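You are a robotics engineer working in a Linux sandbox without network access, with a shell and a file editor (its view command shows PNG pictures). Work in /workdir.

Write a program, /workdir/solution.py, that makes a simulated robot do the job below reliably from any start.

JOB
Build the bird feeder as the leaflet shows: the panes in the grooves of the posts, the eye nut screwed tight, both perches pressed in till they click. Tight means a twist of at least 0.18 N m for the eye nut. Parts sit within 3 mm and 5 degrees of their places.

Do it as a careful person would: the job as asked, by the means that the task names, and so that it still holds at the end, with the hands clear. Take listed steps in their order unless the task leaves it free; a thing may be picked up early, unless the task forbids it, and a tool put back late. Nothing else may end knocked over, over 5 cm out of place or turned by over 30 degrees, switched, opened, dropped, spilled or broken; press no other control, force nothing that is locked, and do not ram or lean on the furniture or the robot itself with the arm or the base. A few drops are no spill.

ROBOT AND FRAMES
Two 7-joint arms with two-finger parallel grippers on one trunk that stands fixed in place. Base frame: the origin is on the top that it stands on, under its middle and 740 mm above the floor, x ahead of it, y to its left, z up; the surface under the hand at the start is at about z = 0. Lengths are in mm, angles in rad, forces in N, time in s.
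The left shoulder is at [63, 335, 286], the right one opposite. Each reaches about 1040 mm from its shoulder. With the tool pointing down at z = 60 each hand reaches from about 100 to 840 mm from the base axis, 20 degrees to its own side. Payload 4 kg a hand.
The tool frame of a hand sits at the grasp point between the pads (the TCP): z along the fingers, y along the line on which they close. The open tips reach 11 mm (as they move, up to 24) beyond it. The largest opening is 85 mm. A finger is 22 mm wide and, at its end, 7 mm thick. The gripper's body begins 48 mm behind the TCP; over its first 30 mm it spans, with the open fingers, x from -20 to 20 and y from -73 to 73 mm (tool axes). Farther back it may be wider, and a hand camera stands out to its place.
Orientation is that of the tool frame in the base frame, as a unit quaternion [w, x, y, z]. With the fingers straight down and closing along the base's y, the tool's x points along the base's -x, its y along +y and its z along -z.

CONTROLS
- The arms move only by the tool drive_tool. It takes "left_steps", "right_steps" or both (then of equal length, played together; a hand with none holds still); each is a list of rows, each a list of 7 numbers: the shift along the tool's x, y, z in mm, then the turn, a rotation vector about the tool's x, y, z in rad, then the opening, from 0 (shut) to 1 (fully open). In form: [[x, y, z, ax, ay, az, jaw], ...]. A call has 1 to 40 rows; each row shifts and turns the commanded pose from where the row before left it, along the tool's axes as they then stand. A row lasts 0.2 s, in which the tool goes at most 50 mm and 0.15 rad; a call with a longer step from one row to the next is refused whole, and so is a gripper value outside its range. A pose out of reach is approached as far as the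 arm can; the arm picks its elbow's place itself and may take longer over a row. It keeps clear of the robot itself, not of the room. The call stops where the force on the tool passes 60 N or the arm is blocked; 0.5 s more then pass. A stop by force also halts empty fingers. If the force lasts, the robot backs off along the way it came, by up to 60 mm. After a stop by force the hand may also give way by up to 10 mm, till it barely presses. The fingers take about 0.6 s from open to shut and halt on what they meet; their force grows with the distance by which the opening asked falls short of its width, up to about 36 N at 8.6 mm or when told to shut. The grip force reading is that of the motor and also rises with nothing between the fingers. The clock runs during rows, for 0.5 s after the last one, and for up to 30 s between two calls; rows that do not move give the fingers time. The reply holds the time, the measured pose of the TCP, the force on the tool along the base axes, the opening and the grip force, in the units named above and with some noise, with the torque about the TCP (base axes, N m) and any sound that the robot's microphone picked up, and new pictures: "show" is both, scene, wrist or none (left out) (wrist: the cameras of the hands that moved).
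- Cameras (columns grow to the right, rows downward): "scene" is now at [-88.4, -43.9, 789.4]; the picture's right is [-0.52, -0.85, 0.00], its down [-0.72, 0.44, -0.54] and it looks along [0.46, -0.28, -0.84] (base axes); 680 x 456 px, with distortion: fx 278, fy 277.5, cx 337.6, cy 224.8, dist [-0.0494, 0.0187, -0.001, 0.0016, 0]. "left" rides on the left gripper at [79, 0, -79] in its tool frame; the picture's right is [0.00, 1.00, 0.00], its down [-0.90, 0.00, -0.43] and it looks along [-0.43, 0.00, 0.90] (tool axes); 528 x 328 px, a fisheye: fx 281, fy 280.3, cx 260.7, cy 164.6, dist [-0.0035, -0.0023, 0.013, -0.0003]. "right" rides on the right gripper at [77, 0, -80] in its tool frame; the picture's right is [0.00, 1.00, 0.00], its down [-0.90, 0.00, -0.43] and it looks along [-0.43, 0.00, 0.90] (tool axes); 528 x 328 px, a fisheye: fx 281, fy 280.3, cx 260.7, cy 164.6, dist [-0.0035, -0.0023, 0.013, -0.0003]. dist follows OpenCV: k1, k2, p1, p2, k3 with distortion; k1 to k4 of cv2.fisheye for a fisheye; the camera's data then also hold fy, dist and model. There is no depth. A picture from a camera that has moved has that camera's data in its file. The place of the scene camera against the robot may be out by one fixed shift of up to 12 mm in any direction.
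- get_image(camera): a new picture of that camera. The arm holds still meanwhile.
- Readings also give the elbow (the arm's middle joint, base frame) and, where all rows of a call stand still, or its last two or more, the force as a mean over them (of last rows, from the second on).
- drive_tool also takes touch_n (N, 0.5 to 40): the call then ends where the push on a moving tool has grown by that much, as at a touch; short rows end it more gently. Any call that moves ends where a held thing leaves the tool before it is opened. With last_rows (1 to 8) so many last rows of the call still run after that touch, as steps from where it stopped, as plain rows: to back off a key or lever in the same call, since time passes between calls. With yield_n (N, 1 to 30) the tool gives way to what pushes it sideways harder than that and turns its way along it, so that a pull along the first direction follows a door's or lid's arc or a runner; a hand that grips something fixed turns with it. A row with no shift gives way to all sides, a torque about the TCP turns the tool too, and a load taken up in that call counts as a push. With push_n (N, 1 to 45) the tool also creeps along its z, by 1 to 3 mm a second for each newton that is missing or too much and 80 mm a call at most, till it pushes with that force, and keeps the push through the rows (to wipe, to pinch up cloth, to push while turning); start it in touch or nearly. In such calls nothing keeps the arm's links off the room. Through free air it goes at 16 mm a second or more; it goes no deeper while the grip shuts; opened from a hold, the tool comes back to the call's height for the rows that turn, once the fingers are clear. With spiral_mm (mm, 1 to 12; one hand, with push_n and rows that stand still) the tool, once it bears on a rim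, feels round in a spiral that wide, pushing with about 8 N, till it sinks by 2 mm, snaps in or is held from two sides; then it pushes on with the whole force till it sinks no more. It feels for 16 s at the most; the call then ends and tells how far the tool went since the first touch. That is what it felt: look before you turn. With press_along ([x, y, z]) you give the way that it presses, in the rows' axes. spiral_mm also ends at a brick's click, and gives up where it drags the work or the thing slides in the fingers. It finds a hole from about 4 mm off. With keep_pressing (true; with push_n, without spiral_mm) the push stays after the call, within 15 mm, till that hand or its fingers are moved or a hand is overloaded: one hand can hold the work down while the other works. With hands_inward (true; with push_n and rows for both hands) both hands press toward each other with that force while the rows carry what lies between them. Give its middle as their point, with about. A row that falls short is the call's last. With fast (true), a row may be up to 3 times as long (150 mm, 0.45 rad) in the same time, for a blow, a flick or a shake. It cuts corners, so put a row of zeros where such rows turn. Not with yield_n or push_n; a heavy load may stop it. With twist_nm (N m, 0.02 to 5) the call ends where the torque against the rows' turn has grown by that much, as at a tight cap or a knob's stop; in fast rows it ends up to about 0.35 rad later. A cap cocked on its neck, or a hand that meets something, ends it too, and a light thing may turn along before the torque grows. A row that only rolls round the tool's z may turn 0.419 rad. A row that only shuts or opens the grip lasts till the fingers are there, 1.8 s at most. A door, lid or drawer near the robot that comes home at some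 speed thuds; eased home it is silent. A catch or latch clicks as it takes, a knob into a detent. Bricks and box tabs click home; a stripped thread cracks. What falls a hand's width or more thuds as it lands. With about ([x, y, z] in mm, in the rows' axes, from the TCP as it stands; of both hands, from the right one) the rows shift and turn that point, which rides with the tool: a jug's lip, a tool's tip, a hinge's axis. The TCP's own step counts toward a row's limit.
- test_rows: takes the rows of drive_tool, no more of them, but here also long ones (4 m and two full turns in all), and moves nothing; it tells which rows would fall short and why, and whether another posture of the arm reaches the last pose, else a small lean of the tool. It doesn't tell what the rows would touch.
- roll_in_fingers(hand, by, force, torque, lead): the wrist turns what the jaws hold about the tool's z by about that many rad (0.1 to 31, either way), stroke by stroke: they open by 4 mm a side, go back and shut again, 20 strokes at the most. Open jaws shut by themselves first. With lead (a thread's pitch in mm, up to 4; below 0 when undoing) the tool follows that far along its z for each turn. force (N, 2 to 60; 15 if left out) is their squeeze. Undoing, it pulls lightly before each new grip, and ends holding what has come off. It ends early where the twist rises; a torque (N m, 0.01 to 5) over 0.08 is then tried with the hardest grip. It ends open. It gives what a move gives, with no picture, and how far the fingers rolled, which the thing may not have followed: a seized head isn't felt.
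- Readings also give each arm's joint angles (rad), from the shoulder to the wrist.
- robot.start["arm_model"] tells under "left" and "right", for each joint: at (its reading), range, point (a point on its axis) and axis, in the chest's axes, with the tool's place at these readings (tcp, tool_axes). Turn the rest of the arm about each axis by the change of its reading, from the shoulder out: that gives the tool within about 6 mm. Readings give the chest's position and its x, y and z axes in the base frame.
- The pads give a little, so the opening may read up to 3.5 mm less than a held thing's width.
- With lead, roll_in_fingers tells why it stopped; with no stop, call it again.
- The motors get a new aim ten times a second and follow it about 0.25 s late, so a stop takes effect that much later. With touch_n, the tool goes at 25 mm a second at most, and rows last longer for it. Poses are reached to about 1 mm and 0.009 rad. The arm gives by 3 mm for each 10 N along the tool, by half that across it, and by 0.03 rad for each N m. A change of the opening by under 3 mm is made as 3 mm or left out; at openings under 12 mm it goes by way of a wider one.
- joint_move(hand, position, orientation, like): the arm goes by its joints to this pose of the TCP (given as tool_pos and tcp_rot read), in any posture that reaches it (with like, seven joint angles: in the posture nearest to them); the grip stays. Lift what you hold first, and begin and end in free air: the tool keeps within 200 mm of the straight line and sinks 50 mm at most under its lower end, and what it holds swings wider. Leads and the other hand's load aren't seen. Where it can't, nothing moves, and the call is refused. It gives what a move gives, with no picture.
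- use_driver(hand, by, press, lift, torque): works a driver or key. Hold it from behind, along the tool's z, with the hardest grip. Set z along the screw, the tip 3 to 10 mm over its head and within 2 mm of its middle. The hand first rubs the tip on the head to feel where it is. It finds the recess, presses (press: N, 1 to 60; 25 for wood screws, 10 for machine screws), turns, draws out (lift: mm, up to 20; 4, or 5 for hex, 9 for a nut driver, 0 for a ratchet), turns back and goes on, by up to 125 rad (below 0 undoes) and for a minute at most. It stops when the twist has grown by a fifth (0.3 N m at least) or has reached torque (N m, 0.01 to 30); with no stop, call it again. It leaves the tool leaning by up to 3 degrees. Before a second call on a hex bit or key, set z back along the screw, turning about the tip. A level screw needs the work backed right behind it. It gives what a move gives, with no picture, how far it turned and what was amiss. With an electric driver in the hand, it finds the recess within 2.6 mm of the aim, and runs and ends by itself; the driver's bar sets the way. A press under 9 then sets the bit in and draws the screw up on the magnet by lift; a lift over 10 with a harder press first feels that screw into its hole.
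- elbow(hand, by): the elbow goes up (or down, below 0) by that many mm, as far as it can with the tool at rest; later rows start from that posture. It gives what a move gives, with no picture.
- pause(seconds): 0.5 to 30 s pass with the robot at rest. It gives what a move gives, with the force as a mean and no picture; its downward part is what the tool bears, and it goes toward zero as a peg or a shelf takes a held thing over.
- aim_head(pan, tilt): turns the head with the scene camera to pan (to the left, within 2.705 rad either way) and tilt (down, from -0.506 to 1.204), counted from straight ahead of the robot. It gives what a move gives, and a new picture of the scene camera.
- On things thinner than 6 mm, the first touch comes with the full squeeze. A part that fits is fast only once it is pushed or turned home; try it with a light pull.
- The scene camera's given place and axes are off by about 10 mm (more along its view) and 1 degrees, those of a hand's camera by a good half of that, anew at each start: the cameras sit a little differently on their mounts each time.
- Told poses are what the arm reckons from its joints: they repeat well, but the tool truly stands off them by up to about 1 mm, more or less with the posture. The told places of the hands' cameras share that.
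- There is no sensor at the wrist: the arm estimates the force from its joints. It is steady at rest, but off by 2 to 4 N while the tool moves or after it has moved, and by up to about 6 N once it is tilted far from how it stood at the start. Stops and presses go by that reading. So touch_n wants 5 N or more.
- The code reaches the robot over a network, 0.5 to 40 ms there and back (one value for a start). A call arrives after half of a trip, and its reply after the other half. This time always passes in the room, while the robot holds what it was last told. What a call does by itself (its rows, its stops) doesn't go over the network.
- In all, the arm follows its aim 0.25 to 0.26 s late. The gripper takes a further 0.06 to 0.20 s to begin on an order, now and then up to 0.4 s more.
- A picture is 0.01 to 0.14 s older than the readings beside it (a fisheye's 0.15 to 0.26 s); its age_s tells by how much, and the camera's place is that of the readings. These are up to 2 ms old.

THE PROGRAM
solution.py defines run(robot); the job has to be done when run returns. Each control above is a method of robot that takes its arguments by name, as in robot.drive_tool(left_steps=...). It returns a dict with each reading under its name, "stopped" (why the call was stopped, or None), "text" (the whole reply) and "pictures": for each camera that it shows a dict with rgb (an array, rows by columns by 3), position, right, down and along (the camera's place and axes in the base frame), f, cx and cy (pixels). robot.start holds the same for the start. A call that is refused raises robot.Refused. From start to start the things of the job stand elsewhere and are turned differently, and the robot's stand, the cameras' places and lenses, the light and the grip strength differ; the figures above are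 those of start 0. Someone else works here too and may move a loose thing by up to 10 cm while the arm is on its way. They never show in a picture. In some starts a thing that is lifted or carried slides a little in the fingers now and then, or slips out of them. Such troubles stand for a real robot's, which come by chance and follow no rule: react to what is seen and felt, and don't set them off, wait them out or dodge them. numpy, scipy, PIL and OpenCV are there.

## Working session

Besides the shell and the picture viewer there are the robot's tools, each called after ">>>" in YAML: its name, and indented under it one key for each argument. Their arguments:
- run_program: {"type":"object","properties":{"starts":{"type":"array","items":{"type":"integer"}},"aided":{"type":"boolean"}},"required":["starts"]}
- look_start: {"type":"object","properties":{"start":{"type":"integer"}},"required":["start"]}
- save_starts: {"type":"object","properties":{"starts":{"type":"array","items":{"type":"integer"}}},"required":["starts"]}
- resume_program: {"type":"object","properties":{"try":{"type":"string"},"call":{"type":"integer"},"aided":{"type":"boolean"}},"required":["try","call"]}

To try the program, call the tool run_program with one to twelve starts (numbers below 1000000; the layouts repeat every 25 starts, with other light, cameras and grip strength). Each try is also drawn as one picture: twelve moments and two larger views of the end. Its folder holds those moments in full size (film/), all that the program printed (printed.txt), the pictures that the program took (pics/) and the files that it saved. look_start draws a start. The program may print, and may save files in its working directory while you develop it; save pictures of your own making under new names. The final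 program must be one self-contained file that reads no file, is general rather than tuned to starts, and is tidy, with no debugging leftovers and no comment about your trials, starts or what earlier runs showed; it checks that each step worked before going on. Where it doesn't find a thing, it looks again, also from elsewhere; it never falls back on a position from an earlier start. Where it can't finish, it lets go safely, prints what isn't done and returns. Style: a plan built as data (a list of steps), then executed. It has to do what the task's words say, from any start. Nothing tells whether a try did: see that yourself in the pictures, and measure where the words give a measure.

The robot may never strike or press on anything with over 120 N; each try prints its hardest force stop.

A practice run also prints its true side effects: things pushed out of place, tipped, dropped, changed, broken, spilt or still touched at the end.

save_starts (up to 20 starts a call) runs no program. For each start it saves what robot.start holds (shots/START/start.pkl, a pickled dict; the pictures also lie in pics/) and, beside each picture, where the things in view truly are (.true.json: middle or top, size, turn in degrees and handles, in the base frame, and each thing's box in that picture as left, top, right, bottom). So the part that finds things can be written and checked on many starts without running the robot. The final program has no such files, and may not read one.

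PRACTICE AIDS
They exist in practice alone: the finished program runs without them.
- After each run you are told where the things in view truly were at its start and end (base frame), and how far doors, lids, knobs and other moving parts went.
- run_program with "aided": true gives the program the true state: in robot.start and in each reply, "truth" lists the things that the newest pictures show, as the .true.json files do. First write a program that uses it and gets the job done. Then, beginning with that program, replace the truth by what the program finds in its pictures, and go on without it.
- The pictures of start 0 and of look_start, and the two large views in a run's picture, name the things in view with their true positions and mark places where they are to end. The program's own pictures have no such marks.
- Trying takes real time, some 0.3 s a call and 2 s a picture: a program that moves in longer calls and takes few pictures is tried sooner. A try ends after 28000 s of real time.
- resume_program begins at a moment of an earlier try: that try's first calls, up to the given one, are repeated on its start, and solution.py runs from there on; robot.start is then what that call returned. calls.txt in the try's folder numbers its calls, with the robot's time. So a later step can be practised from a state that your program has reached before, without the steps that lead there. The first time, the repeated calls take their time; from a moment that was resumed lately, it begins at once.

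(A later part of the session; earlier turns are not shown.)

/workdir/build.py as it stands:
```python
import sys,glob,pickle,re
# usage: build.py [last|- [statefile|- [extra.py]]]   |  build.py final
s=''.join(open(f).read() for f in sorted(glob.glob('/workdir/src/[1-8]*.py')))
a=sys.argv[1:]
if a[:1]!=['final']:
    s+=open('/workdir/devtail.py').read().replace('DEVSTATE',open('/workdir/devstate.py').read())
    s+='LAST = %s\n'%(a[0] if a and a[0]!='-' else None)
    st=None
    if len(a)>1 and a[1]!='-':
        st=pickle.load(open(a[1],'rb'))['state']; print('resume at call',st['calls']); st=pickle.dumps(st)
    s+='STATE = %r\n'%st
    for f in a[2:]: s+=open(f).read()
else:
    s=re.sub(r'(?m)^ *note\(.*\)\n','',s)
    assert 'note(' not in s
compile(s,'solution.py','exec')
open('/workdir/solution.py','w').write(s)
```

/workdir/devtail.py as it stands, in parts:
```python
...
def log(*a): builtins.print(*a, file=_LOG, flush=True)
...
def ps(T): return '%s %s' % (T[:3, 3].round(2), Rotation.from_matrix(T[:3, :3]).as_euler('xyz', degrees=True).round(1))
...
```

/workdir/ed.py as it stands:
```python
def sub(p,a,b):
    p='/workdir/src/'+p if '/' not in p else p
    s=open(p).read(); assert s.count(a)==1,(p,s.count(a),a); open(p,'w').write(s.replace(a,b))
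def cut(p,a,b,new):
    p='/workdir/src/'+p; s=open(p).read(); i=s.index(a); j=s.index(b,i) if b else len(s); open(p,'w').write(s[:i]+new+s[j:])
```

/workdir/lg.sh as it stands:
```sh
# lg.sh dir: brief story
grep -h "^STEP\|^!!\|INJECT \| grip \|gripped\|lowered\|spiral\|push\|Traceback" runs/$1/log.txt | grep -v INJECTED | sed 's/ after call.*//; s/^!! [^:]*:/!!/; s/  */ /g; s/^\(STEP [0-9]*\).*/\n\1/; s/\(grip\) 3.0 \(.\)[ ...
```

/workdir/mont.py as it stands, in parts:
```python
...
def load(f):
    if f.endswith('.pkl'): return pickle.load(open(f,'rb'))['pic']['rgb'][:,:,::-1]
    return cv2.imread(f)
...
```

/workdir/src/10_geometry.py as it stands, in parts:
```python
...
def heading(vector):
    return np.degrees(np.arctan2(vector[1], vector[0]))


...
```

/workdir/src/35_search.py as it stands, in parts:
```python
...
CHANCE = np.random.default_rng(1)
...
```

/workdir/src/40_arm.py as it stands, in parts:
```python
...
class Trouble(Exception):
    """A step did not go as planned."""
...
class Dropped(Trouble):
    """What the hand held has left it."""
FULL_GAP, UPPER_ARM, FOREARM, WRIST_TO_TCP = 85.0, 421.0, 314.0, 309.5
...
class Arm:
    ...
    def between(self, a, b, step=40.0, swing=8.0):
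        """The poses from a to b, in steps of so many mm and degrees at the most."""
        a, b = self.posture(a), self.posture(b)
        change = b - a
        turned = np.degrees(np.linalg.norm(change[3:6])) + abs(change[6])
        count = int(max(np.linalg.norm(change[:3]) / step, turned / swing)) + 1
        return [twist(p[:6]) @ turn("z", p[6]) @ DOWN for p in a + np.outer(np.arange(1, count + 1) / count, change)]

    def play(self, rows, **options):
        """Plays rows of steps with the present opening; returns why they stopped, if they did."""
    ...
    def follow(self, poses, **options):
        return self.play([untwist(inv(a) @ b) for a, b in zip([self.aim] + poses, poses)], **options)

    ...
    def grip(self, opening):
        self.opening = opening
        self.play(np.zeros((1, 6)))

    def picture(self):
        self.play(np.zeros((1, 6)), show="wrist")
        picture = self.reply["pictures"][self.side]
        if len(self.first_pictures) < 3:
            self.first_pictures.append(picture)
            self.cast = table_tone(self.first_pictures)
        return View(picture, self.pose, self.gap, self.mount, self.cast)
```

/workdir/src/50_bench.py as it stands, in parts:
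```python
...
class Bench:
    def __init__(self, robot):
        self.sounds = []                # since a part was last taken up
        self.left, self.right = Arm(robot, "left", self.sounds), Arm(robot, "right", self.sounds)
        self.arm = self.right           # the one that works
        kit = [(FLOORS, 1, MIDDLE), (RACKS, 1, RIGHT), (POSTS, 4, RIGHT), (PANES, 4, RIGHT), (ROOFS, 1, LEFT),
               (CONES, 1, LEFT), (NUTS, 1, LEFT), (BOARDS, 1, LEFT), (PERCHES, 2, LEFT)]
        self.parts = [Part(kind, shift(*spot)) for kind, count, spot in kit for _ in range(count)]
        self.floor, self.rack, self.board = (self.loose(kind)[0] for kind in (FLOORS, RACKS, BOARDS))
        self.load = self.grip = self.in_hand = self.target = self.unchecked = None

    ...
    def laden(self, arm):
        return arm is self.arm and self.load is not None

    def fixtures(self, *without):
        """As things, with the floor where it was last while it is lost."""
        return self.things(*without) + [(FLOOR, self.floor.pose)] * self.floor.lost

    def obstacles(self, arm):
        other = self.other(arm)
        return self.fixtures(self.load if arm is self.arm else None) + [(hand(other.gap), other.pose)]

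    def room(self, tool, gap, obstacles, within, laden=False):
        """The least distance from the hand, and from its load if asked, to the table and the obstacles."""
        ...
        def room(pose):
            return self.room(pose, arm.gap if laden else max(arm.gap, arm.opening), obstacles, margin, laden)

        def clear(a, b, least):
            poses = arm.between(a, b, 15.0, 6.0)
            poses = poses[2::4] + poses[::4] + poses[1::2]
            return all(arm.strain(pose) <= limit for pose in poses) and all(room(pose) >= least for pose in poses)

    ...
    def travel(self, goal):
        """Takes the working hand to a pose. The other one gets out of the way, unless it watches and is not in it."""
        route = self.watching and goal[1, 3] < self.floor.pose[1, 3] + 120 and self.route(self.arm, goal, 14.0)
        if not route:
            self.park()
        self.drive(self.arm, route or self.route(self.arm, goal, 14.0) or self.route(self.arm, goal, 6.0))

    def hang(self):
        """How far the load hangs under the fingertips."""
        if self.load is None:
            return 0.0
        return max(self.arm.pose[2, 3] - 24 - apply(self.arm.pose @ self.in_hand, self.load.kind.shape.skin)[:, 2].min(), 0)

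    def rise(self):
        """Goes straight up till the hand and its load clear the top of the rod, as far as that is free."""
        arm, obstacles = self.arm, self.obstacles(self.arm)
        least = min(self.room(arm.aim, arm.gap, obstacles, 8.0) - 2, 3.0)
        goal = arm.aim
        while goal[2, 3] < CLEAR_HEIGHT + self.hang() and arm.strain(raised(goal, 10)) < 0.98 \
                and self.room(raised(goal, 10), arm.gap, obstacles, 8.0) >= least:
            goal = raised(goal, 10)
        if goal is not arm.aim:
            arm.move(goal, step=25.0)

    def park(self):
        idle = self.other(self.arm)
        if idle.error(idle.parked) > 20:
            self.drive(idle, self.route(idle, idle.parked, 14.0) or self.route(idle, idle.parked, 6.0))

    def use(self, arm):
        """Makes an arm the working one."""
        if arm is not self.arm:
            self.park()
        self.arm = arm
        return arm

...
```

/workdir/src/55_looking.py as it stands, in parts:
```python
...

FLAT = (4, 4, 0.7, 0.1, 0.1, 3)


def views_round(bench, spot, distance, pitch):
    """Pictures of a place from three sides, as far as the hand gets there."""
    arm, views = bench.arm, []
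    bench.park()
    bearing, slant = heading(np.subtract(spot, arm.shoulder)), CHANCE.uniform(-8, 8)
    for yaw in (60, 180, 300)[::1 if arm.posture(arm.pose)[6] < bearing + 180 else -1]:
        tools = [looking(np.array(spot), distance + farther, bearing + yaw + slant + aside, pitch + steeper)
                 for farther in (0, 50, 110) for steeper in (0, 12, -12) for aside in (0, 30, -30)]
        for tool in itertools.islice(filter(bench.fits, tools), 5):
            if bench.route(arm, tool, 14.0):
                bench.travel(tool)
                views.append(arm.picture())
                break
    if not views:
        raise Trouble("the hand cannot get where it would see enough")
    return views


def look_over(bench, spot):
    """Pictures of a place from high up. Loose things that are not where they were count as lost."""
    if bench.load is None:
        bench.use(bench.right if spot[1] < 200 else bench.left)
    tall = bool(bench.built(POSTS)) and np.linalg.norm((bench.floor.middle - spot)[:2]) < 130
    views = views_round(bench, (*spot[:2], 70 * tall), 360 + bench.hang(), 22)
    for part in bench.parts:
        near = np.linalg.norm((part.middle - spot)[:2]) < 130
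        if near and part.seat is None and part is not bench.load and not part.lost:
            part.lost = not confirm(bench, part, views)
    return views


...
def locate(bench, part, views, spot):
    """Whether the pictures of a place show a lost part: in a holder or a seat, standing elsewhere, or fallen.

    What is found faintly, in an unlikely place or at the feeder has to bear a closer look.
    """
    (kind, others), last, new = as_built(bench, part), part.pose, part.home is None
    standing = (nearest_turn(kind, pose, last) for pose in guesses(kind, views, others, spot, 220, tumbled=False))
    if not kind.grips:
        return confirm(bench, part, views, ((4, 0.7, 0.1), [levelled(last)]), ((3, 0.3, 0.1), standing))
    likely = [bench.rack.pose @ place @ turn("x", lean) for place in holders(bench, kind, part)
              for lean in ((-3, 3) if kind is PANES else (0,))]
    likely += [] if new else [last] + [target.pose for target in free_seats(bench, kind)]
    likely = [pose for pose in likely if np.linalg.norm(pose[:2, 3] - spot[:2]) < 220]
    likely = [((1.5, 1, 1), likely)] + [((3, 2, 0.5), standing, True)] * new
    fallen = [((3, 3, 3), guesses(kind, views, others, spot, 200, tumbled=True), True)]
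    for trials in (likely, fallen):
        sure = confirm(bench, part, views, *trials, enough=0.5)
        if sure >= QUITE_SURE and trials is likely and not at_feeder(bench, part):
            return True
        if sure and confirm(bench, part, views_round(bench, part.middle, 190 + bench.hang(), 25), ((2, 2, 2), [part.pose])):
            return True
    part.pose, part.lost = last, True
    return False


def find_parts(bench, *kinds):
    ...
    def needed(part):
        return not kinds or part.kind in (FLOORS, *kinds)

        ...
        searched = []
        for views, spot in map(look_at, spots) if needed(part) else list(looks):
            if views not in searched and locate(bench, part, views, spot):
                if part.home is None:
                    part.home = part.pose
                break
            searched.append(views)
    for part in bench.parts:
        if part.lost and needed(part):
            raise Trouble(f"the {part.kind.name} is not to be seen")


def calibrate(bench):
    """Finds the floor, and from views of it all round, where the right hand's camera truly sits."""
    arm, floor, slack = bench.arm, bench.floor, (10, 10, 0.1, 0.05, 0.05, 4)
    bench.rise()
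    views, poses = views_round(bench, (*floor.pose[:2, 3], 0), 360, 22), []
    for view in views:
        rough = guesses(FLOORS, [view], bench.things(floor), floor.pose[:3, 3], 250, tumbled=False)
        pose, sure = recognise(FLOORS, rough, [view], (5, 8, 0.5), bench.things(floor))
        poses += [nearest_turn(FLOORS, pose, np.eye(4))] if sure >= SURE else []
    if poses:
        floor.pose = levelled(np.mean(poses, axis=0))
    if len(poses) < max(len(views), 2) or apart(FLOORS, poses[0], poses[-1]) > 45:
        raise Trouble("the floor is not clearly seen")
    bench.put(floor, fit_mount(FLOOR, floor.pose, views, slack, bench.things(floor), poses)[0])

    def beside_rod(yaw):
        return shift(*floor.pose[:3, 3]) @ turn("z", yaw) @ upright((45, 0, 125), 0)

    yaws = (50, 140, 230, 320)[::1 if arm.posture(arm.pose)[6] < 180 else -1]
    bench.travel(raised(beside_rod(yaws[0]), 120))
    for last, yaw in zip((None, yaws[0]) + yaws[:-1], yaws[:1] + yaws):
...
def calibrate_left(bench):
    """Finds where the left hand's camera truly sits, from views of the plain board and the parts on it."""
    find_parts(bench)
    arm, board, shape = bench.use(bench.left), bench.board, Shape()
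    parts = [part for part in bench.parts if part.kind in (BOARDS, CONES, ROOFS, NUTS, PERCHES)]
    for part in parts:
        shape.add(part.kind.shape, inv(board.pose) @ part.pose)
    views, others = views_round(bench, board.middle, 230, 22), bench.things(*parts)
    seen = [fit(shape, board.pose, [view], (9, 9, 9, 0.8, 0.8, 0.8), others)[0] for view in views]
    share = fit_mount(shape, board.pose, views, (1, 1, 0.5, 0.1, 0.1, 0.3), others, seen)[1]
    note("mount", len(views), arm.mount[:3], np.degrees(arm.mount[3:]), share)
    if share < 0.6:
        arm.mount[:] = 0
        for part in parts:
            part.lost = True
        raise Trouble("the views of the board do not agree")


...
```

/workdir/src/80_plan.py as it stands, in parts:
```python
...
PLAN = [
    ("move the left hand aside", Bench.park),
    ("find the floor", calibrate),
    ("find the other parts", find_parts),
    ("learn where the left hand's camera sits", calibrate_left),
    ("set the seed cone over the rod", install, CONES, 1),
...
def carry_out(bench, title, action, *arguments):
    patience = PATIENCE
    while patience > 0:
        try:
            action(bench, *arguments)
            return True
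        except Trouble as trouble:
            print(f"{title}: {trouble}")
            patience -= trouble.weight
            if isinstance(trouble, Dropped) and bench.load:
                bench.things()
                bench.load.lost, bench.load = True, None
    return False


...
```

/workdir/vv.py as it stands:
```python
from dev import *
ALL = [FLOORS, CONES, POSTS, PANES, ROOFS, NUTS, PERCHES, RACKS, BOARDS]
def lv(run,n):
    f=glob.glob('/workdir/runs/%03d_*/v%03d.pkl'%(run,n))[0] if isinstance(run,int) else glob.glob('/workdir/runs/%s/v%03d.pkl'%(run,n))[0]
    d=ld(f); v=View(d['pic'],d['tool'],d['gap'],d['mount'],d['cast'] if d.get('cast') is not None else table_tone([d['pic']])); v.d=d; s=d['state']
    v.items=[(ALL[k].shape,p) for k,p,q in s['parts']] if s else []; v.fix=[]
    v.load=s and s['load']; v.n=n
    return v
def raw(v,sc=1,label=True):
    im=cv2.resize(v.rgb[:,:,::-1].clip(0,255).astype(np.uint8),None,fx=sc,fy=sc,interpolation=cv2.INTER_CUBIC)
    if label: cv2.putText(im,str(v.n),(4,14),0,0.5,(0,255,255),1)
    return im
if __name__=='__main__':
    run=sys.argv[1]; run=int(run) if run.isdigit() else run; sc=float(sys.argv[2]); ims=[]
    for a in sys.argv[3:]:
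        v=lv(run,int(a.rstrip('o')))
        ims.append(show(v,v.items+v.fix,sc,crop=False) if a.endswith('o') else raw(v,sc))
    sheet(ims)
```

View /workdir/v/a.png

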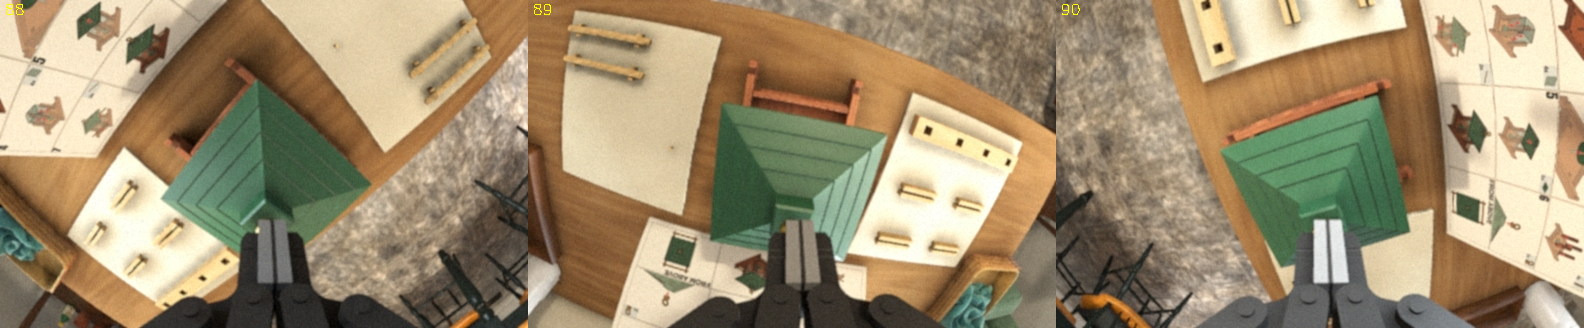

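```bash
cd /workdir && python3 - <<'E'
from ed import *
sub('55_looking.py','''def views_round(bench, spot, distance, pitch):
    """Pictures of a place from three sides, as far as the hand gets there."""
    arm, views = bench.arm, []
    bench.park()
    bearing, slant = heading(np.subtract(spot, arm.shoulder)), CHANCE.uniform(-8, 8)
''','''def views_round(bench, spot, distance):
    """Pictures of a place from three sides, as far as the hand gets there, and with empty fingers out of the way.

    After each search in vain they are taken from elsewhere.
    """
    arm, views = bench.arm, []
    bench.park()
    bearing, (slant, pitch) = heading(np.subtract(spot, arm.shoulder)), VIEWPOINTS[bench.vain % len(VIEWPOINTS)]
''')
sub('55_looking.py','''                bench.travel(tool)
                views.append(arm.picture())
''','''                bench.travel(tool)
                if bench.load is None and bench.room(tool, FULL_GAP, bench.fixtures(), 20.0) == 20:
                    arm.opening = FULL_GAP
                views.append(arm.picture())
''')
sub('55_looking.py','''FLAT = (4, 4, 0.7, 0.1, 0.1, 3)
''','''FLAT = (4, 4, 0.7, 0.1, 0.1, 3)
VIEWPOINTS = ((0, 22), (35, 42), (-35, 12), (-20, 50), (20, 28), (-40, 36))     # so far round, and off the plumb line
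''')
sub('55_looking.py','360 + bench.hang(), 22)','360 + bench.hang())')
sub('55_looking.py','190 + bench.hang(), 25)','190 + bench.hang())')
sub('55_looking.py','360, 22), []','360), []')
sub('55_looking.py','board.middle, 230, 22)','board.middle, 230)')
sub('55_looking.py','''        if part.lost and needed(part):
            raise Trouble(f"the {part.kind.name} is not to be seen")
''','''        if part.lost and needed(part):
            bench.vain += 1
            raise Trouble(f"the {part.kind.name} is not to be seen")
    bench.vain = 0
''')
sub('55_looking.py','''        raise Trouble("the floor is not clearly seen")''','''        bench.vain += 1
        raise Trouble("the floor is not clearly seen")''')
sub('50_bench.py','''        self.arm = self.right           # the one that works
''','''        self.arm = self.right           # the one that works
        self.vain = 0                   # searches that found nothing, in a row
''')
E
cat > x5.py <<'E'

# practice only: let go of the load part of the way through a carry
at_feeder = lambda bench, part: part.home is not None
_drive = Bench.drive; _done = []; _rng = []; _armed = []
_pick = pick
def pick(bench, part, goals):
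    ok = _pick(bench, part, goals); _armed[:] = [1] * (ok and goals is seats); return ok
def _dropping(self, arm, route):
    part = self.load
    if self.laden(arm) and route and _armed:
        _armed.clear(); _done.append(part)
        if not _rng: _rng.append(np.random.default_rng(int(abs(self.right.mount).sum() * 1e4) + SEED))
        if _rng[0].random() < ODDS.get(part.kind.name, 0) - _done.count(part) + 1:
            poses = [arm.aim]
            for g in route: poses += arm.between(poses[-1], g, 15.0)
            k = _rng[0].integers(1, len(poses))
            arm.follow(poses[1:k + 1]); arm.grip(min(85, self.grip.width + 14)); arm.play(np.zeros((4, 6))); arm.grip(0)
            log('INJECT', part.kind.name, k, len(poses), ps(arm.pose @ self.in_hand))
            raise Dropped("INJECTED")
    return _drive(self, arm, route)
Bench.drive = _dropping
_print = print
def print(*a): log('!!', *a) if 'GAVE' not in a[0] and 'END' not in a[0] else _print(*a)
PATIENCE = 7
E
cat > x5a.py <<'E'
SEED = 1; ODDS = {'roof': 2, 'eye nut': 3, 'perch': 2}
PLAN[15] = ("skip", lambda b: None)
E
python3 build.py - runs/023_start1/s13.pkl x5.py x5a.py
```

```text
resume at call 199
```

>>> resume_program:
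  try: "023_start1"
  call: 199
  aided: true

```text
start 1: the program ran to its end; ended at 875 s after 149 calls; force stops 0; side effects: none; picture: runs/028_start1/film.png
truly, at the start (base frame, mm): bird feeder floor middle [543.0, -229.0, 101.0], turned 95.0 degrees; seed cone middle [637.0, -48.0, 28.0], turned 87.0 degrees; grooved post middle [635.0, -613.0, 76.0], turned 90.0 degrees; feeder pane middle [432.0, -453.0, 58.0], turned 90.0 degrees; grooved post middle [635.0, -548.0, 76.0], turned 90.0 degrees; feeder pane middle [432.0, -577.0, 58.0], turned 90.0 degrees; grooved post middle [635.0, -483.0, 76.0], turned 180.0 degrees; feeder pane middle [532.0, -453.0, 58.0], turned 90.0 degrees; grooved post middle [635.0, -418.0, 76.0], turned 0.0 degrees; feeder pane middle [532.0, -577.0, 58.0], turned 90.0 degrees; feeder roof middle [480.0, 90.0, 42.0], turned 87.0 degrees; eye nut middle [502.0, -51.0, 27.0], turned 87.0 degrees; round perch middle [610.0, 88.0, 21.0], turned 87.0 degrees; round perch middle [660.0, 85.0, 21.0], turned 87.0 degrees; leaflet middle [255.0, -225.0, 133.0], turned 89.0 degrees; cream parts board middle [537.0, 47.0, 11.0], turned 87.0 degrees
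truly, at the end (base frame, mm): bird feeder floor middle [532.0, -287.0, 112.0], turned 43.0 degrees; seed cone middle [525.0, -294.0, 50.0], turned 148.0 degrees; grooved post middle [464.0, -288.0, 87.0], turned -47.0 degrees; feeder pane middle [562.0, -323.0, 91.0], turned -137.0 degrees; grooved post middle [527.0, -355.0, 87.0], turned 42.0 degrees; feeder pane middle [498.0, -320.0, 99.0], turned 133.0 degrees; grooved post middle [593.0, -293.0, 71.0], turned 133.0 degrees; feeder pane middle [564.0, -258.0, 84.0], turned 132.0 degrees; grooved post middle [531.0, -225.0, 71.0], turned -137.0 degrees; feeder pane middle [499.0, -255.0, 91.0], turned 43.0 degrees; feeder roof middle [541.0, -280.0, 171.0], turned 42.0 degrees; eye nut middle [547.0, -273.0, 229.0], turned -107.0 degrees; round perch middle [610.0, 88.0, 21.0], turned 87.0 degrees; round perch middle [660.0, 85.0, 21.0], turned 87.0 degrees; scrap tray middle [280.0, 315.0, 23.0], turned 90.0 degrees; teal t-shirt middle [264.0, -746.0, 44.0], its own corners (two of the hem, then the upper outer ends) [[257.0, -748.0, 33.0], [251.0, -743.0, 7.0], [325.0, -756.0, 6.0], [181.0, -777.0, 6.0]], the middle of its top edge [262.0, -804.0, 7.0], 15% lying open
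GAVE UP at 14 start the eye nut on the rod
```

```bash
cd /workdir && sh lg.sh 028_start1 1800
```

```text
;STEP 13;grip r 5.83 0;gripped 34.0;INJECT roof 29 34 [ 542.53 -231.79 263.17] [ -0.1 0.1 -175.5]
STEP 14;grip r 6.0 0;gripped 5.5;INJECT eye nut 29 30 [ 542.34 -231.34 215.99] [ 0.2 0. 124.8];6 !! the floor is not to be seen;!! GAVE UP at 14 start the eye nut on the rod;
```

```bash
cd /workdir && sed -n 1,45p runs/028_start1/log.txt | cut -c1-260
```

```text
STEP 13 set the roof on after call 199 t 0 cpu 1
   grip 3.0 right 5.83 0 [479.37  90.28  79.97] [179.7  -0.   -3. ] [ 542.43 -231.7   198.9 ] [-180.    -0.     4.8] 0.0
   seen roof v[60] 0.91 moved [-0.16 -0.37  0.5 ] [-0.1 -0.1  0.1] -> [479.57  90.27   8.47] [  0.2  -0.  177.1]
   gripped 34.0 [ 0.47 -0.35  0.07]
      [208 t430] heard: thud
INJECT roof 29 34 [ 542.53 -231.79  263.17] [  -0.1    0.1 -175.5]
!! set the roof on: INJECTED
   seen floor v[61, 62, 63] 0.24 moved [-0.35 -0.16  0.06] [-0.  0. -0.] -> [ 542.13 -231.73   -0.04] [0.  0.  4.8]
   seen roof v[61, 62, 63] 0.86 moved [   0.55   -0.24 -136.06] [ 0.2 -0.1  0.8] -> [ 542.14 -231.31  127.11] [-0.1  0.1  5.3]
   seen roof v[64, 65, 66] 0.85 moved [-0.08 -0.19 -0.  ] [-0.   0.   0.1] -> [ 542.2  -231.11  127.11] [   0.1   -0.  -174.7]
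   seen floor v[61, 62, 63] 0.75 moved [-0.4  -0.15  0.22] [-0.  0. -0.] -> [ 542.07 -231.73    0.12] [0.  0.  4.7]
STEP 14 start the eye nut on the rod after call 222 t 459.6 cpu 3
   grip 3.0 right 6.0 0 [502.08 -51.77  49.25] [180.    0.1  86.9] [ 542.16 -231.84  237.12] [180.    0.  -55.3] 0.0
   seen eye nut v[67] 0.82 moved [-0.7  -0.13  0.04] [ 0.  -0.1 -1.2] -> [502.02 -51.11   9.29] [  0.1  -0.2 -94.3]
   gripped 5.5 [-0.21  0.14 -0.01]
INJECT eye nut 29 30 [ 542.34 -231.34  215.99] [  0.2   0.  124.8]
!! start the eye nut on the rod: INJECTED
   seen floor v[68, 69, 70] 0.23 moved [ 3.37 -1.35  0.81] [-0.   0.1 -8.2] -> [ 545.54 -232.81    0.93] [ 0.   0.1 -3.5]
   seen eye nut: none
   seen eye nut: none
   seen board with the rack v[71, 72, 73] 0.95 moved [ 0.23  0.23 -0.18] [-0.1 -0.1 -0. ] -> [ 529.64 -515.54    0.22] [-0.1 -0.   0.1]
   seen eye nut: none
   seen eye nut v[71, 72, 73] 0.10 moved [-206.08   34.44 -189.87] [  1.1   3.5 -15.5] -> [ 631.37 -420.54   26.29] [ -0.8  -3.6 -70.6]
   seen plain board v[74, 75, 76] 1.00 moved [ 0.09 -0.1  -0.37] [-0.1 -0.  -0. ] -> [536.95  46.46   0.5 ] [-0. -0. -3.]
   seen perch v[74, 75, 76] 0.89 moved [ 0.31 -0.06 -0.41] [ 0.   0.5 -0. ] -> [610.47  88.58  19.64] [-0.   0.6 87. ]
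   seen perch v[74, 75, 76] 0.84 moved [ 0.19 -0.17  0.24] [ 0.   0.9 -0.2] -> [660.77  85.75  19.96] [-0.   0.7 86.9]
   seen eye nut: none
   seen eye nut v[74, 75, 76] 0.57 moved [ 56.79 -55.61 -72.  ] [17.4 67.7 30. ] -> [ 555.43 -153.1   143.83] [  53.8   52.5 -172.7]
   seen eye nut v[77, 78, 79] 0.09 moved [1.71 1.87 4.26] [-0.2  0.8  0.1] -> [ 550.92 -151.32  144.93] [  54.6   53.  -171.5]
   seen floor v[68, 69, 70] 0.28 moved [-44.4  -82.65  -0.41] [-0.  -0.1 38.4] -> [ 504.67 -317.77   -0.32] [-0.  -0.1 43.2]
   seen floor v[71, 72, 73] 0.33 moved [  -2.   -146.45    0.04] [ -0.   -0.  -66.7] -> [ 552.19 -377.85    0.09] [ -0.   -0.  -61.9]
   seen floor v[74, 75, 76] 0.34 moved [ -7.72 -25.13  -0.07] [ -0.   -0.  -37.3] -> [ 536.46 -257.42    0.04] [ -0.   -0.  -32.5]
!! start the eye nut on the rod: the floor is not to be seen
   seen floor v[80, 81, 82] 0.38 moved [-22.61 -66.04   0.12] [  0.1   0.  -51.3] -> [ 525.01 -299.42    0.21] [  0.    0.1 -46.6]
   seen board with the rack v[83, 84, 85] 0.86 moved [-0.05 -0.18 -0.18] [-0. -0. -0.] -> [ 529.59 -515.72    0.04] [-0.1 -0.1  0.1]
   seen floor v[83, 84, 85] 0.41 moved [-17.22 -53.23  -0.21] [ -0.   -0.  -51.4] -> [ 529.32 -286.21   -0.11] [ -0.    0.  -46.7]
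   elbow 11.96 3.74 [634.5 -42.5 213.1] [-180.    16.6  -45.6] [635.12 -42.49 212.94] [-180.    16.5  -45.6]
   seen plain board v[86, 87] 0.90 moved [ 0.82 -0.27 -0.2 ] [ 0.1  0.  -0.1] -> [537.75  46.14   0.3 ] [ 0.   0.  -3.1]
   seen perch v[86, 87] 0.90 moved [-0.64  0.26  1.23] [-0.  -0.1  0. ] -> [610.18  87.97  20.87] [-0.   0.5 87.1]
   seen perch v[86, 87] 0.94 moved [-0.53  0.71  1.35] [-0.  -0.1  0.2] -> [660.03  85.28  21.32] [-0.   0.6 87.2]
   seen floor v[86, 87] 0.38 moved [ -7.48 571.03  -0.25] [ -0.   -0.  -23.3] -> [487.38 336.72   0.14] [ -0.   -0.  -18.6]
   seen eye nut: none
   seen eye nut: none
   seen eye nut: none
   seen eye nut: none
```

View /workdir/runs/028_start1/film.png

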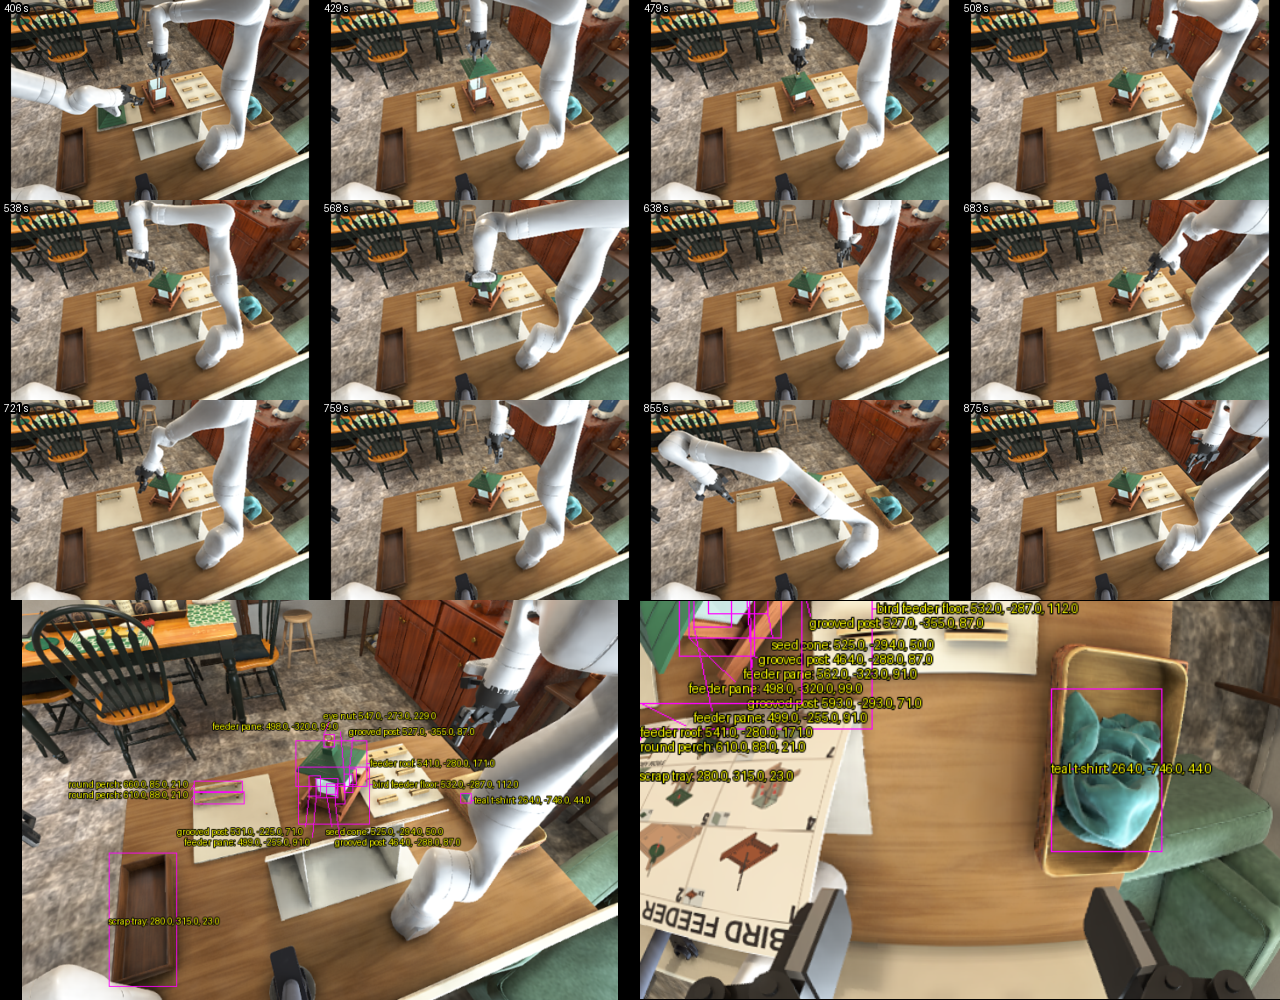

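```bash
cd /workdir && python3 - <<'E'
from ed import *
sub('80_plan.py','''                bench.load.lost, bench.load = True, None
''','''                bench.load.lost, bench.load, bench.arm.opening = True, None, bench.grip.opening
''')
sub('50_bench.py','''        arm, obstacles = self.arm, self.obstacles(self.arm)
        least =''','''        arm, obstacles = self.arm, self.obstacles(self.arm)
        if arm.gap < arm.opening - 3:
            arm.grip(arm.opening)
        least =''')
sub('55_looking.py','''    if bench.load is None:
        bench.use(bench.right if''','''    bench.rise()
    if bench.load is None:
        bench.use(bench.right if''')
E
sed -i 's/SEED = 1/SEED = 2/' x5a.py; sed -i 's/k = _rng\[0\].integers(1, len(poses))/k = _rng[0].integers(1, len(poses) - 3)/' x5.py
python3 build.py - runs/023_start1/s13.pkl x5.py x5a.py
```

```text
resume at call 199
```

>>> resume_program:
  try: "023_start1"
  call: 199
  aided: true

```text
start 1: the program ran to its end; ended at 835 s after 184 calls; force stops 0; side effects: none; picture: runs/029_start1/film.png
truly, at the start (base frame, mm): bird feeder floor middle [543.0, -229.0, 101.0], turned 95.0 degrees; seed cone middle [637.0, -48.0, 28.0], turned 87.0 degrees; grooved post middle [635.0, -613.0, 76.0], turned 90.0 degrees; feeder pane middle [432.0, -453.0, 58.0], turned 90.0 degrees; grooved post middle [635.0, -548.0, 76.0], turned 90.0 degrees; feeder pane middle [432.0, -577.0, 58.0], turned 90.0 degrees; grooved post middle [635.0, -483.0, 76.0], turned 180.0 degrees; feeder pane middle [532.0, -453.0, 58.0], turned 90.0 degrees; grooved post middle [635.0, -418.0, 76.0], turned 0.0 degrees; feeder pane middle [532.0, -577.0, 58.0], turned 90.0 degrees; feeder roof middle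 [480.0, 90.0, 42.0], turned 87.0 degrees; eye nut middle [502.0, -51.0, 27.0], turned 87.0 degrees; round perch middle [610.0, 88.0, 21.0], turned 87.0 degrees; round perch middle [660.0, 85.0, 21.0], turned 87.0 degrees; leaflet middle [255.0, -225.0, 133.0], turned 89.0 degrees; cream parts board middle [537.0, 47.0, 11.0], turned 87.0 degrees
truly, at the end (base frame, mm): bird feeder floor middle [542.0, -231.0, 101.0], turned 95.0 degrees; seed cone middle [542.0, -231.0, 38.0], turned -160.0 degrees; grooved post middle [500.0, -280.0, 68.0], turned 5.0 degrees; feeder pane middle [588.0, -226.0, 80.0], turned -85.0 degrees; grooved post middle [592.0, -273.0, 68.0], turned 95.0 degrees; feeder pane middle [546.0, -276.0, 80.0], turned -175.0 degrees; grooved post middle [584.0, -181.0, 68.0], turned -175.0 degrees; feeder pane middle [539.0, -185.0, 80.0], turned -175.0 degrees; grooved post middle [493.0, -189.0, 68.0], turned -85.0 degrees; feeder pane middle [497.0, -234.0, 80.0], turned 94.0 degrees; feeder roof middle [543.0, -232.0, 161.0], turned -175.0 degrees; eye nut middle [519.0, -130.0, 19.0], turned 27.0 degrees; round perch middle [597.0, 123.0, 13.0], turned 98.0 degrees; round perch middle [660.0, 86.0, 21.0], turned 88.0 degrees; scrap tray middle [280.0, 315.0, 23.0], turned 90.0 degrees; teal t-shirt middle [264.0, -746.0, 44.0], its own corners (two of the hem, then the upper outer ends) [[257.0, -748.0, 33.0], [251.0, -743.0, 7.0], [325.0, -756.0, 6.0], [181.0, -777.0, 6.0]], the middle of its top edge [262.0, -804.0, 7.0], 15% lying open
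GAVE UP at 14 start the eye nut on the rod
```

```bash
cd /workdir && sh lg.sh 029_start1 1800
```

```text
;STEP 13;grip r 5.83 0;gripped 34.0;INJECT roof 25 34 [ 536.43 -196.75 250.13] [ 0. -0.2 -176.2];grip 3.0 right -inf;grip 3.0 left -inf;grip 3.0 right -inf;grip 3.0 left -inf;grip r 4.0 3;gripped 11.5;grip r 4.42 0;gripped 34.0;INJECT roof 15 43 [ 557.26 -520.98 130.66] [ -0.3 -0.4 129.2];grip r 5.81 0;gripped 34.0;lowered 0.81
STEP 14;grip r 6.0 0;gripped 5.5;INJECT eye nut 9 27 [ 520.11 -128.34 140.68] [ 0.4 -0. -154. ];grip 3.0 right -inf;grip 3.0 left -inf;grip 3.0 right -inf;grip 3.0 left -inf;grip 3.0 right -inf;grip 3.0 left -inf;grip 3.0 right -inf;grip 3.0 left -inf;!! no grip fits the eye nut;grip 3.0 right -inf;grip 3.0 left -inf;grip 3.0 right -inf;grip 3.0 left -inf;grip 3.0 right -inf;grip 3.0 left -inf;grip 3.0 right -inf;grip 3.0 left -inf;!! no grip fits the eye nut;grip 3.0 right -inf;grip 3.0 left -inf;grip 3.0 right -inf;grip 3.0 left -inf;grip 3.0 right -inf;grip 3.0 left -inf;grip 3.0 right -inf;grip 3.0 left -inf;!! no grip fits the eye nut;grip 3.0 right -inf;grip 3.0 left -inf;grip 3.0 right -inf;grip 3.0 left -inf;grip 3.0 right -inf;grip 3.0 left -inf;grip 3.0 right -inf;grip 3.0 left -inf;!! no grip fits the eye nut;grip 3.0 right -inf;grip 3.0 left -inf;grip 3.0 right -inf;grip 3.0 left -inf;grip 3.0 right -inf;grip 3.0 left -inf;grip 3.0 right -inf;grip 3.0 left -inf;!! no grip fits the eye nut;grip 3.0 right -inf;grip 3.0 left -inf;grip 3.0 right -inf;grip 3.0 left -inf;grip 3.0 right -inf;grip 3.0 left -inf;grip 3.0 right -inf;grip 3.0 left -inf;!! no grip fits the eye nut;!! GAVE UP at 14 start the eye nut on the rod;
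```

```bash
cd /workdir && export OMP_NUM_THREADS=1 && sed -i 's/ | grep -v "grip 0.0"/ | grep -v "grip 0.0" | sed "s,.*grip 3.0.*-inf,nogrip,"/' lg.sh; grep "seen eye\|seen perch\|seen roof" runs/029_start1/log.txt | cut -c1-150 | head -16; cat why.py; cat m4.py
```

```text
   seen roof v[60] 0.90 moved [-0.25 -0.38  0.56] [-0.  -0.1  0.1] -> [479.66  90.28   8.53] [  0.3  -0.1 177.1]
   seen roof v[61, 62, 63] 0.02 moved [  -4.84   35.18 -122.65] [ 0.5  0.3 -3.9] -> [ 543.18 -231.56  127.46] [-0.5 -0.1 -0.1]
   seen roof v[61, 62, 63] 0.75 moved [ -46.42 -224.84 -176.86] [-145.4   -1.4    1. ] -> [567.33  30.63  73.12] [145.4  -0.2   5. ]
   seen roof v[64, 65, 66] 0.63 moved [-0.21 -0.73 -1.08] [-0.3  0.1 -0.2] -> [567.53  30.66  74.42] [-145.7    0.  -174.9]
   seen roof v[67] 0.81 moved [ 0.31 -0.02  0.53] [-0.1  0.   0.2] -> [567.86  30.41  73.98] [145.7  -0.2   5. ]
   seen roof v[70, 71, 72] 0.34 moved [-2.61 -2.2   3.57] [-0.3  0.  -0.2] -> [ 567.37 -729.08   59.62] [49.7  0.1  1.3]
   seen roof v[70, 71, 72] 0.82 moved [ -1.37 -40.67 -41.6 ] [-49.5  -0.2  -0.3] -> [ 568.42 -719.18    1.11] [-0.1 -0.5 91. ]
   seen roof v[73, 74, 75] 0.90 moved [-0.06  0.43  0.03] [0.2 0.  0.1] -> [ 568.35 -718.75    1.14] [ 0.7 -0.   1.1]
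   seen roof v[76] 0.91 moved [-0.22  0.08  0.23] [ 0.1 -0.1  0. ] -> [ 568.27 -718.97    1.37] [ 0.  -0.8 91.1]
   seen roof: none
   seen roof v[77, 78, 79] 0.91 moved [  -0.3    1.9 -105.8] [-0.4  1.2  0.2] -> [ 555.96 -521.47   24.85] [-0.8 -0.7 39.3]
   seen roof v[80, 81, 82] 0.91 moved [ 0.09 -0.25  0.  ] [-0.1  0.   0.1] -> [ 556.09 -521.24   24.85] [ -0.8   0.8 129.4]
   seen roof v[83] 0.90 moved [-0.08 -0.01  0.07] [ 0.1 -0.   0.1] -> [ 556.15 -521.29   24.92] [ -0.7   0.8 129.4]
   seen roof v[85] 0.93 moved [0.   0.07 0.  ] [ 0.1 -0.   0. ] -> [ 542.67 -231.98  126.85] [   0.3   -0.  -175.1]
   seen eye nut v[86] 0.78 moved [-0.81 -0.11  0.02] [-0.1 -0.1 -0.5] -> [502.03 -51.     9.28] [ -0.1  -0.2 -93.6]
   seen eye nut v[87, 88, 89] 0.01 moved [ 25.78 108.16  56.54] [  0.    0.  -80.4] -> [ 544.24 -236.49  197.96] [  0.1   0.4 125.6]
from mock import *
VERB[0]=False
def why(b,part,tool,g):
    tool=backed_off(tool,2.0*g.feel); O=b.fixtures(part); N={id(p.kind.shape):p.kind.name[:5] for p in b.parts}
    w=min([((hand(gap).skin@tool[2,:3]).min()+tool[2,3],'table') for gap in (g.opening,g.width)]+[(hand(gap).gap(o,inv(tool)@P,20),N.get(id(o),'furn')) for o,P in O for gap in (g.opening,g.width)])
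    return 's%.2f %s%.1f'%(b.arm.strain(tool),w[1],w[0])
def reasons(b,part,goals=None,lim=-.3):
    kind=part.kind; out=[]; T_=goals and goals(b,part)
    for i,g in enumerate([*kind.grips,*kind.spare_grips]):
        Ts=[T for T in (part.pose@s@g.pose for s in kind.turns) if T[2,2]<lim]
        if not Ts: continue
        here,pose=best_turn(b,part,part.pose,g,30.,-np.inf)
        T=max(Ts,key=lambda T:b.room(T,g.opening,b.fixtures(part),9)-50*(b.arm.strain(T)>.95)) if pose is None else pose@g.pose
        out.append('%d:%.0f°%s'%(i,angle_between(T[:3,2],-UP),' OK%.1f>%.1f'%(here,best_target(b,part,g,T_)[0] if goals else 0) if pose is not None else ' '+why(b,part,T,g)))
    return ' | '.join(out)
if __name__=='__main__':
    b=bench_of(lv(sys.argv[1],int(sys.argv[2])).d); part=[p for p in b.parts if p.kind.grips and p.seat is None and p.kind.name.endswith(sys.argv[3])]
    part=min(part,key=lambda p:abs(p.pose[2,2])); part.lost=False; print(reasons(b,part))
# ladder on simulated drops: m4.py kind [every] | m4.py kind case...
from mock import *
VERB[0]=False
C=ld('drops.pkl'); kind=dict(cone=CONES,post=POSTS,pane=PANES,roof=ROOFS,nut=NUTS,perch=PERCHES)[sys.argv[1]]
def setup(i):
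    c=C[i]; b=Bench(R0)
    for p,(pose,seat,home) in zip(b.parts,c['all']): p.pose,p.seat,p.home,p.lost=pose,seat,pose if seat is None else home,False
    part=b.parts[c['part']]; part.home=c['all'][c['part']][2]; part.pose=c['pose']
    b.left.pose=b.left.aim=b.left.parked; b.right.pose=b.right.aim=upright((500,-300,330),180); return b,part
def run1(i):
    b,part=setup(i); t=time.time(); out=[]; m=part.middle; ax=part.pose[:3,0 if kind is PERCHES else 2]
    d='%d m%s tilt %.0f hd %.0f ny %.0f'%(i,m.round().astype(int).tolist(),angle_between(ax,UP),heading(ax),angle_between(part.pose[:3,1],UP))
    if m[2]<-20: return 'OFF',d,0
    for _ in range(9):
        if not b.loose(kind): break
        was,r=simulate(b,kind)
        if not was: out.append(r)
        if r=='NOGRIP': break
    return ' '.join(out)+('' if not b.loose(kind) or r=='NOGRIP' else ' LOOP'),d,time.time()-t
if __name__=='__main__':
    b=Bench(R0); I=[i for i,c in enumerate(C) if b.parts[c['part']].kind is kind]
    I=I[::int(sys.argv[2])] if len(sys.argv)==3 else [int(a) for a in sys.argv[2:]] or I
    from multiprocessing import Pool
    import collections,re
    R=Pool(2).map(run1,I,1); pickle.dump(list(zip(I,R)),open('m4_%s.pkl'%sys.argv[1],'wb'))
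    print(sys.argv[1],len(I),dict(collections.Counter(re.sub(r':([lr])\d+',r'\1',r[0]) for r in R)),'tmax %.0f'%max(r[2] for r in R))
    for r in [r for r in R if 'NO' in r[0] or 'LOOP' in r[0]][:14]: print('  ',r[0],r[1])
```

```bash
cd /workdir && export OMP_NUM_THREADS=1 && grep "seen eye" runs/029_start1/log.txt | cut -c1-150 | sed -n 3,8p; python3 vv.py 029_start1 1 90 91 92;  time python3 m4.py nut; cat dropsim.py | head -70
```

```text
   seen eye nut v[87, 88, 89] 0.79 moved [   2.46    1.63 -139.41] [ 1.7 -2.8  0.5] -> [ 518.96 -131.77    1.28] [   2.1   -2.8 -153.5]
   seen eye nut v[90, 91, 92] 0.72 moved [-0.41 -1.21 -0.59] [-2.   0.5  0.8] -> [ 518.78 -130.53    0.63] [   0.1   -2.4 -152.7]
   seen eye nut v[93, 94, 95] 0.74 moved [-0.24  0.21  0.2 ] [0.1 0.1 0.3] -> [ 519.09 -130.6     0.83] [   0.2   -2.3 -152.4]
   seen eye nut v[96, 97, 98] 0.75 moved [-0.23 -0.27 -0.18] [-0.1  0.8  0.1] -> [ 519.16 -130.26    0.64] [   0.1   -1.5 -152.3]
   seen eye nut v[99, 100, 101] 0.76 moved [0.36 0.43 0.22] [ 0.1 -0.2 -1.2] -> [ 519.05 -130.8     0.87] [   0.2   -1.6 -153.5]
   seen eye nut v[102, 103, 104] 0.80 moved [-0.11 -0.04 -1.42] [-1.5  0.4  0.2] -> [ 519.1  -130.74   -0.55] [  -1.3   -1.2 -153.2]
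nut 36 {'turnr homer seatr': 3, 'NOGRIP': 15, 'seatr': 5, 'homerNOROUTE seatr': 1, 'homer seatr': 6, 'turnr lay_r seatr': 2, 'homel seatr': 2, 'lay_l homel seatr': 1, 'lay_l homer seatr': 1} tmax 8
   NOGRIP 32 m[474, -73, 9] tilt 94 hd 155 ny 34
   NOGRIP 69 m[450, -62, 7] tilt 103 hd 111 ny 163
   NOGRIP 71 m[479, -67, 11] tilt 84 hd 91 ny 101
   NOGRIP 108 m[589, -328, 7] tilt 105 hd 18 ny 164
   NOGRIP 109 m[536, -64, 15] tilt 103 hd 44 ny 163
   NOGRIP 110 m[530, -110, 8] tilt 100 hd -62 ny 155
   home:r3NOROUTE seat:r0 147 m[530, -93, 11] tilt 85 hd 32 ny 90
   NOGRIP 149 m[507, -88, 18] tilt 0 hd 126 ny 90
   NOGRIP 226 m[530, -71, 17] tilt 94 hd 25 ny 146
   NOGRIP 265 m[566, -341, 7] tilt 103 hd -167 ny 163
   NOGRIP 305 m[585, -137, 7] tilt 103 hd -149 ny 17
   NOGRIP 342 m[515, -86, 7] tilt 103 hd 43 ny 163
   NOGRIP 344 m[504, -98, 7] tilt 103 hd -18 ny 17
   NOGRIP 381 m[482, -186, 11] tilt 84 hd -150 ny 101
# my own parts, dropped in MuJoCo along the planned carry; saves landing poses
from mock import *
import mujoco
from scipy.spatial import HalfspaceIntersection
VERB[0]=False
def verts(sh):
    out=[]
    for pl,(m,r) in zip(sh.solids,sh.balls):
        from scipy.optimize import linprog
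        x=linprog([0,0,0,-1],A_ub=np.c_[pl[:,:3],np.ones(len(pl))],b_ub=-pl[:,3],bounds=[(None,None)]*4).x[:3]
        out.append(np.unique(HalfspaceIntersection(pl,x).intersections.round(3),axis=0))
    return out
VC={}
def drop(things,shape,pose,vel,rng):
    assets=[];body=[]
    def geoms(sh):
        if id(sh) not in VC: VC[id(sh)]=verts(sh)
        g=''
        for v in VC[id(sh)]:
            assets.append('<mesh name="m%d" vertex="%s"/>'%(len(assets),' '.join('%.5f'%x for x in v.ravel()/1000))); g+='<geom type="mesh" mesh="m%d"/>'%(len(assets)-1)
        return g
    def at(P): x,y,z,w=Rotation.from_matrix(P[:3,:3]).as_quat(); return 'pos="%f %f %f" quat="%f %f %f %f"'%(*P[:3,3]/1000,w,x,y,z)
    for sh,P in things: body.append('<body %s>%s</body>'%(at(P),geoms(sh)))
    body.append('<body %s><freejoint/>%s</body>'%(at(pose),geoms(shape)))
    m=mujoco.MjModel.from_xml_string('<mujoco><option timestep="0.001" cone="elliptic"/><default><geom friction="0.55 0.003 0.0003" condim="6" density="650" solref="0.005 1"/></default><asset>%s</asset><worldbody><geom type="box" size=".5 .7 .02" pos=".23 -.2 -.02"/>%s</worldbody></mujoco>'%(''.join(assets),''.join(body)))
    d=mujoco.MjData(m); d.qvel[:3]=vel/1000; d.qvel[3:]=rng.normal(size=3)*1.5
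    mujoco.mj_step(m,d,3000)
    P=shift(*d.qpos[:3]*1000); P[:3,:3]=Rotation.from_quat(d.qpos[[4,5,6,3]]).as_matrix(); return P
def cases(s):
    rng=np.random.default_rng(s); b=truth_bench(s); out=[]
    for kind in [CONES]+[POSTS]*4+[PANES]*4+[ROOFS,NUTS,PERCHES,PERCHES]:
        b.helper.pose=looking(b.floor.pose[:3,3]+(0,0,120),330,-52,74) if kind.slender else PARKED
        parts=sorted(b.loose(kind),key=lambda p:np.linalg.norm(p.middle-b.floor.middle))
        part,c=next(((p,c) for p in parts for c in [choose_grip(b,p,True)] if c),(None,None))
        if c is None: continue
        g,P,tg=c; part.pose=P; b.load,b.grip,b.in_hand,b.target=part,g,inv(g.pose),tg; b.arm.gap=g.width; b.arm.pose=b.arm.aim=raised(P@g.pose,30)
        r=b.route(raised(mouth_of(b),HOVER)@g.pose,14.0)
        if r:
            path=[b.arm.aim]
            for goal in r: path+=b.arm.between(path[-1],goal,30.)
            for _ in range(3):
                i=rng.integers(1,len(path)); L=drop(b.things(part),kind.shape,path[i]@b.in_hand,(path[i]-path[i-1])[:3,3]*5*rng.random(),rng)
                out.append(dict(s=s,part=b.parts.index(part),pose=L,tool=path[i],all=[(p.pose.copy(),p.seat,p.home) for p in b.parts]))
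        b.load=None; part.pose=tg.pose; part.seat=tg.place; b.arm.pose=b.arm.aim=upright((500,-220,300),180)
    return out
if __name__=='__main__':
    from multiprocessing import Pool
    C=sum(Pool(2).map(cases,S12),[]); pickle.dump(C,open('drops.pkl','wb'))
    b=Bench(R0)
    for kind in (CONES,POSTS,PANES,ROOFS,NUTS,PERCHES):
        L=[c for c in C if b.parts[c['part']].kind is kind]; mid=(kind.shape.low+kind.shape.high)/2
        z=np.array([apply(c['pose'],mid)[2] for c in L]); tilt=np.array([angle_between(c['pose'][:3,0 if kind is PERCHES else 2],UP) for c in L])
        print(kind.name,len(L),'off table',(z<-20).sum(),'z',np.histogram(z,[-20,14,22,35,50,80,120,300])[0],'tilt',np.histogram(tilt,[0,10,30,60,80,100,130,181])[0])
real	1m12.050s
user	2m5.725s
sys	0m0.104s
```

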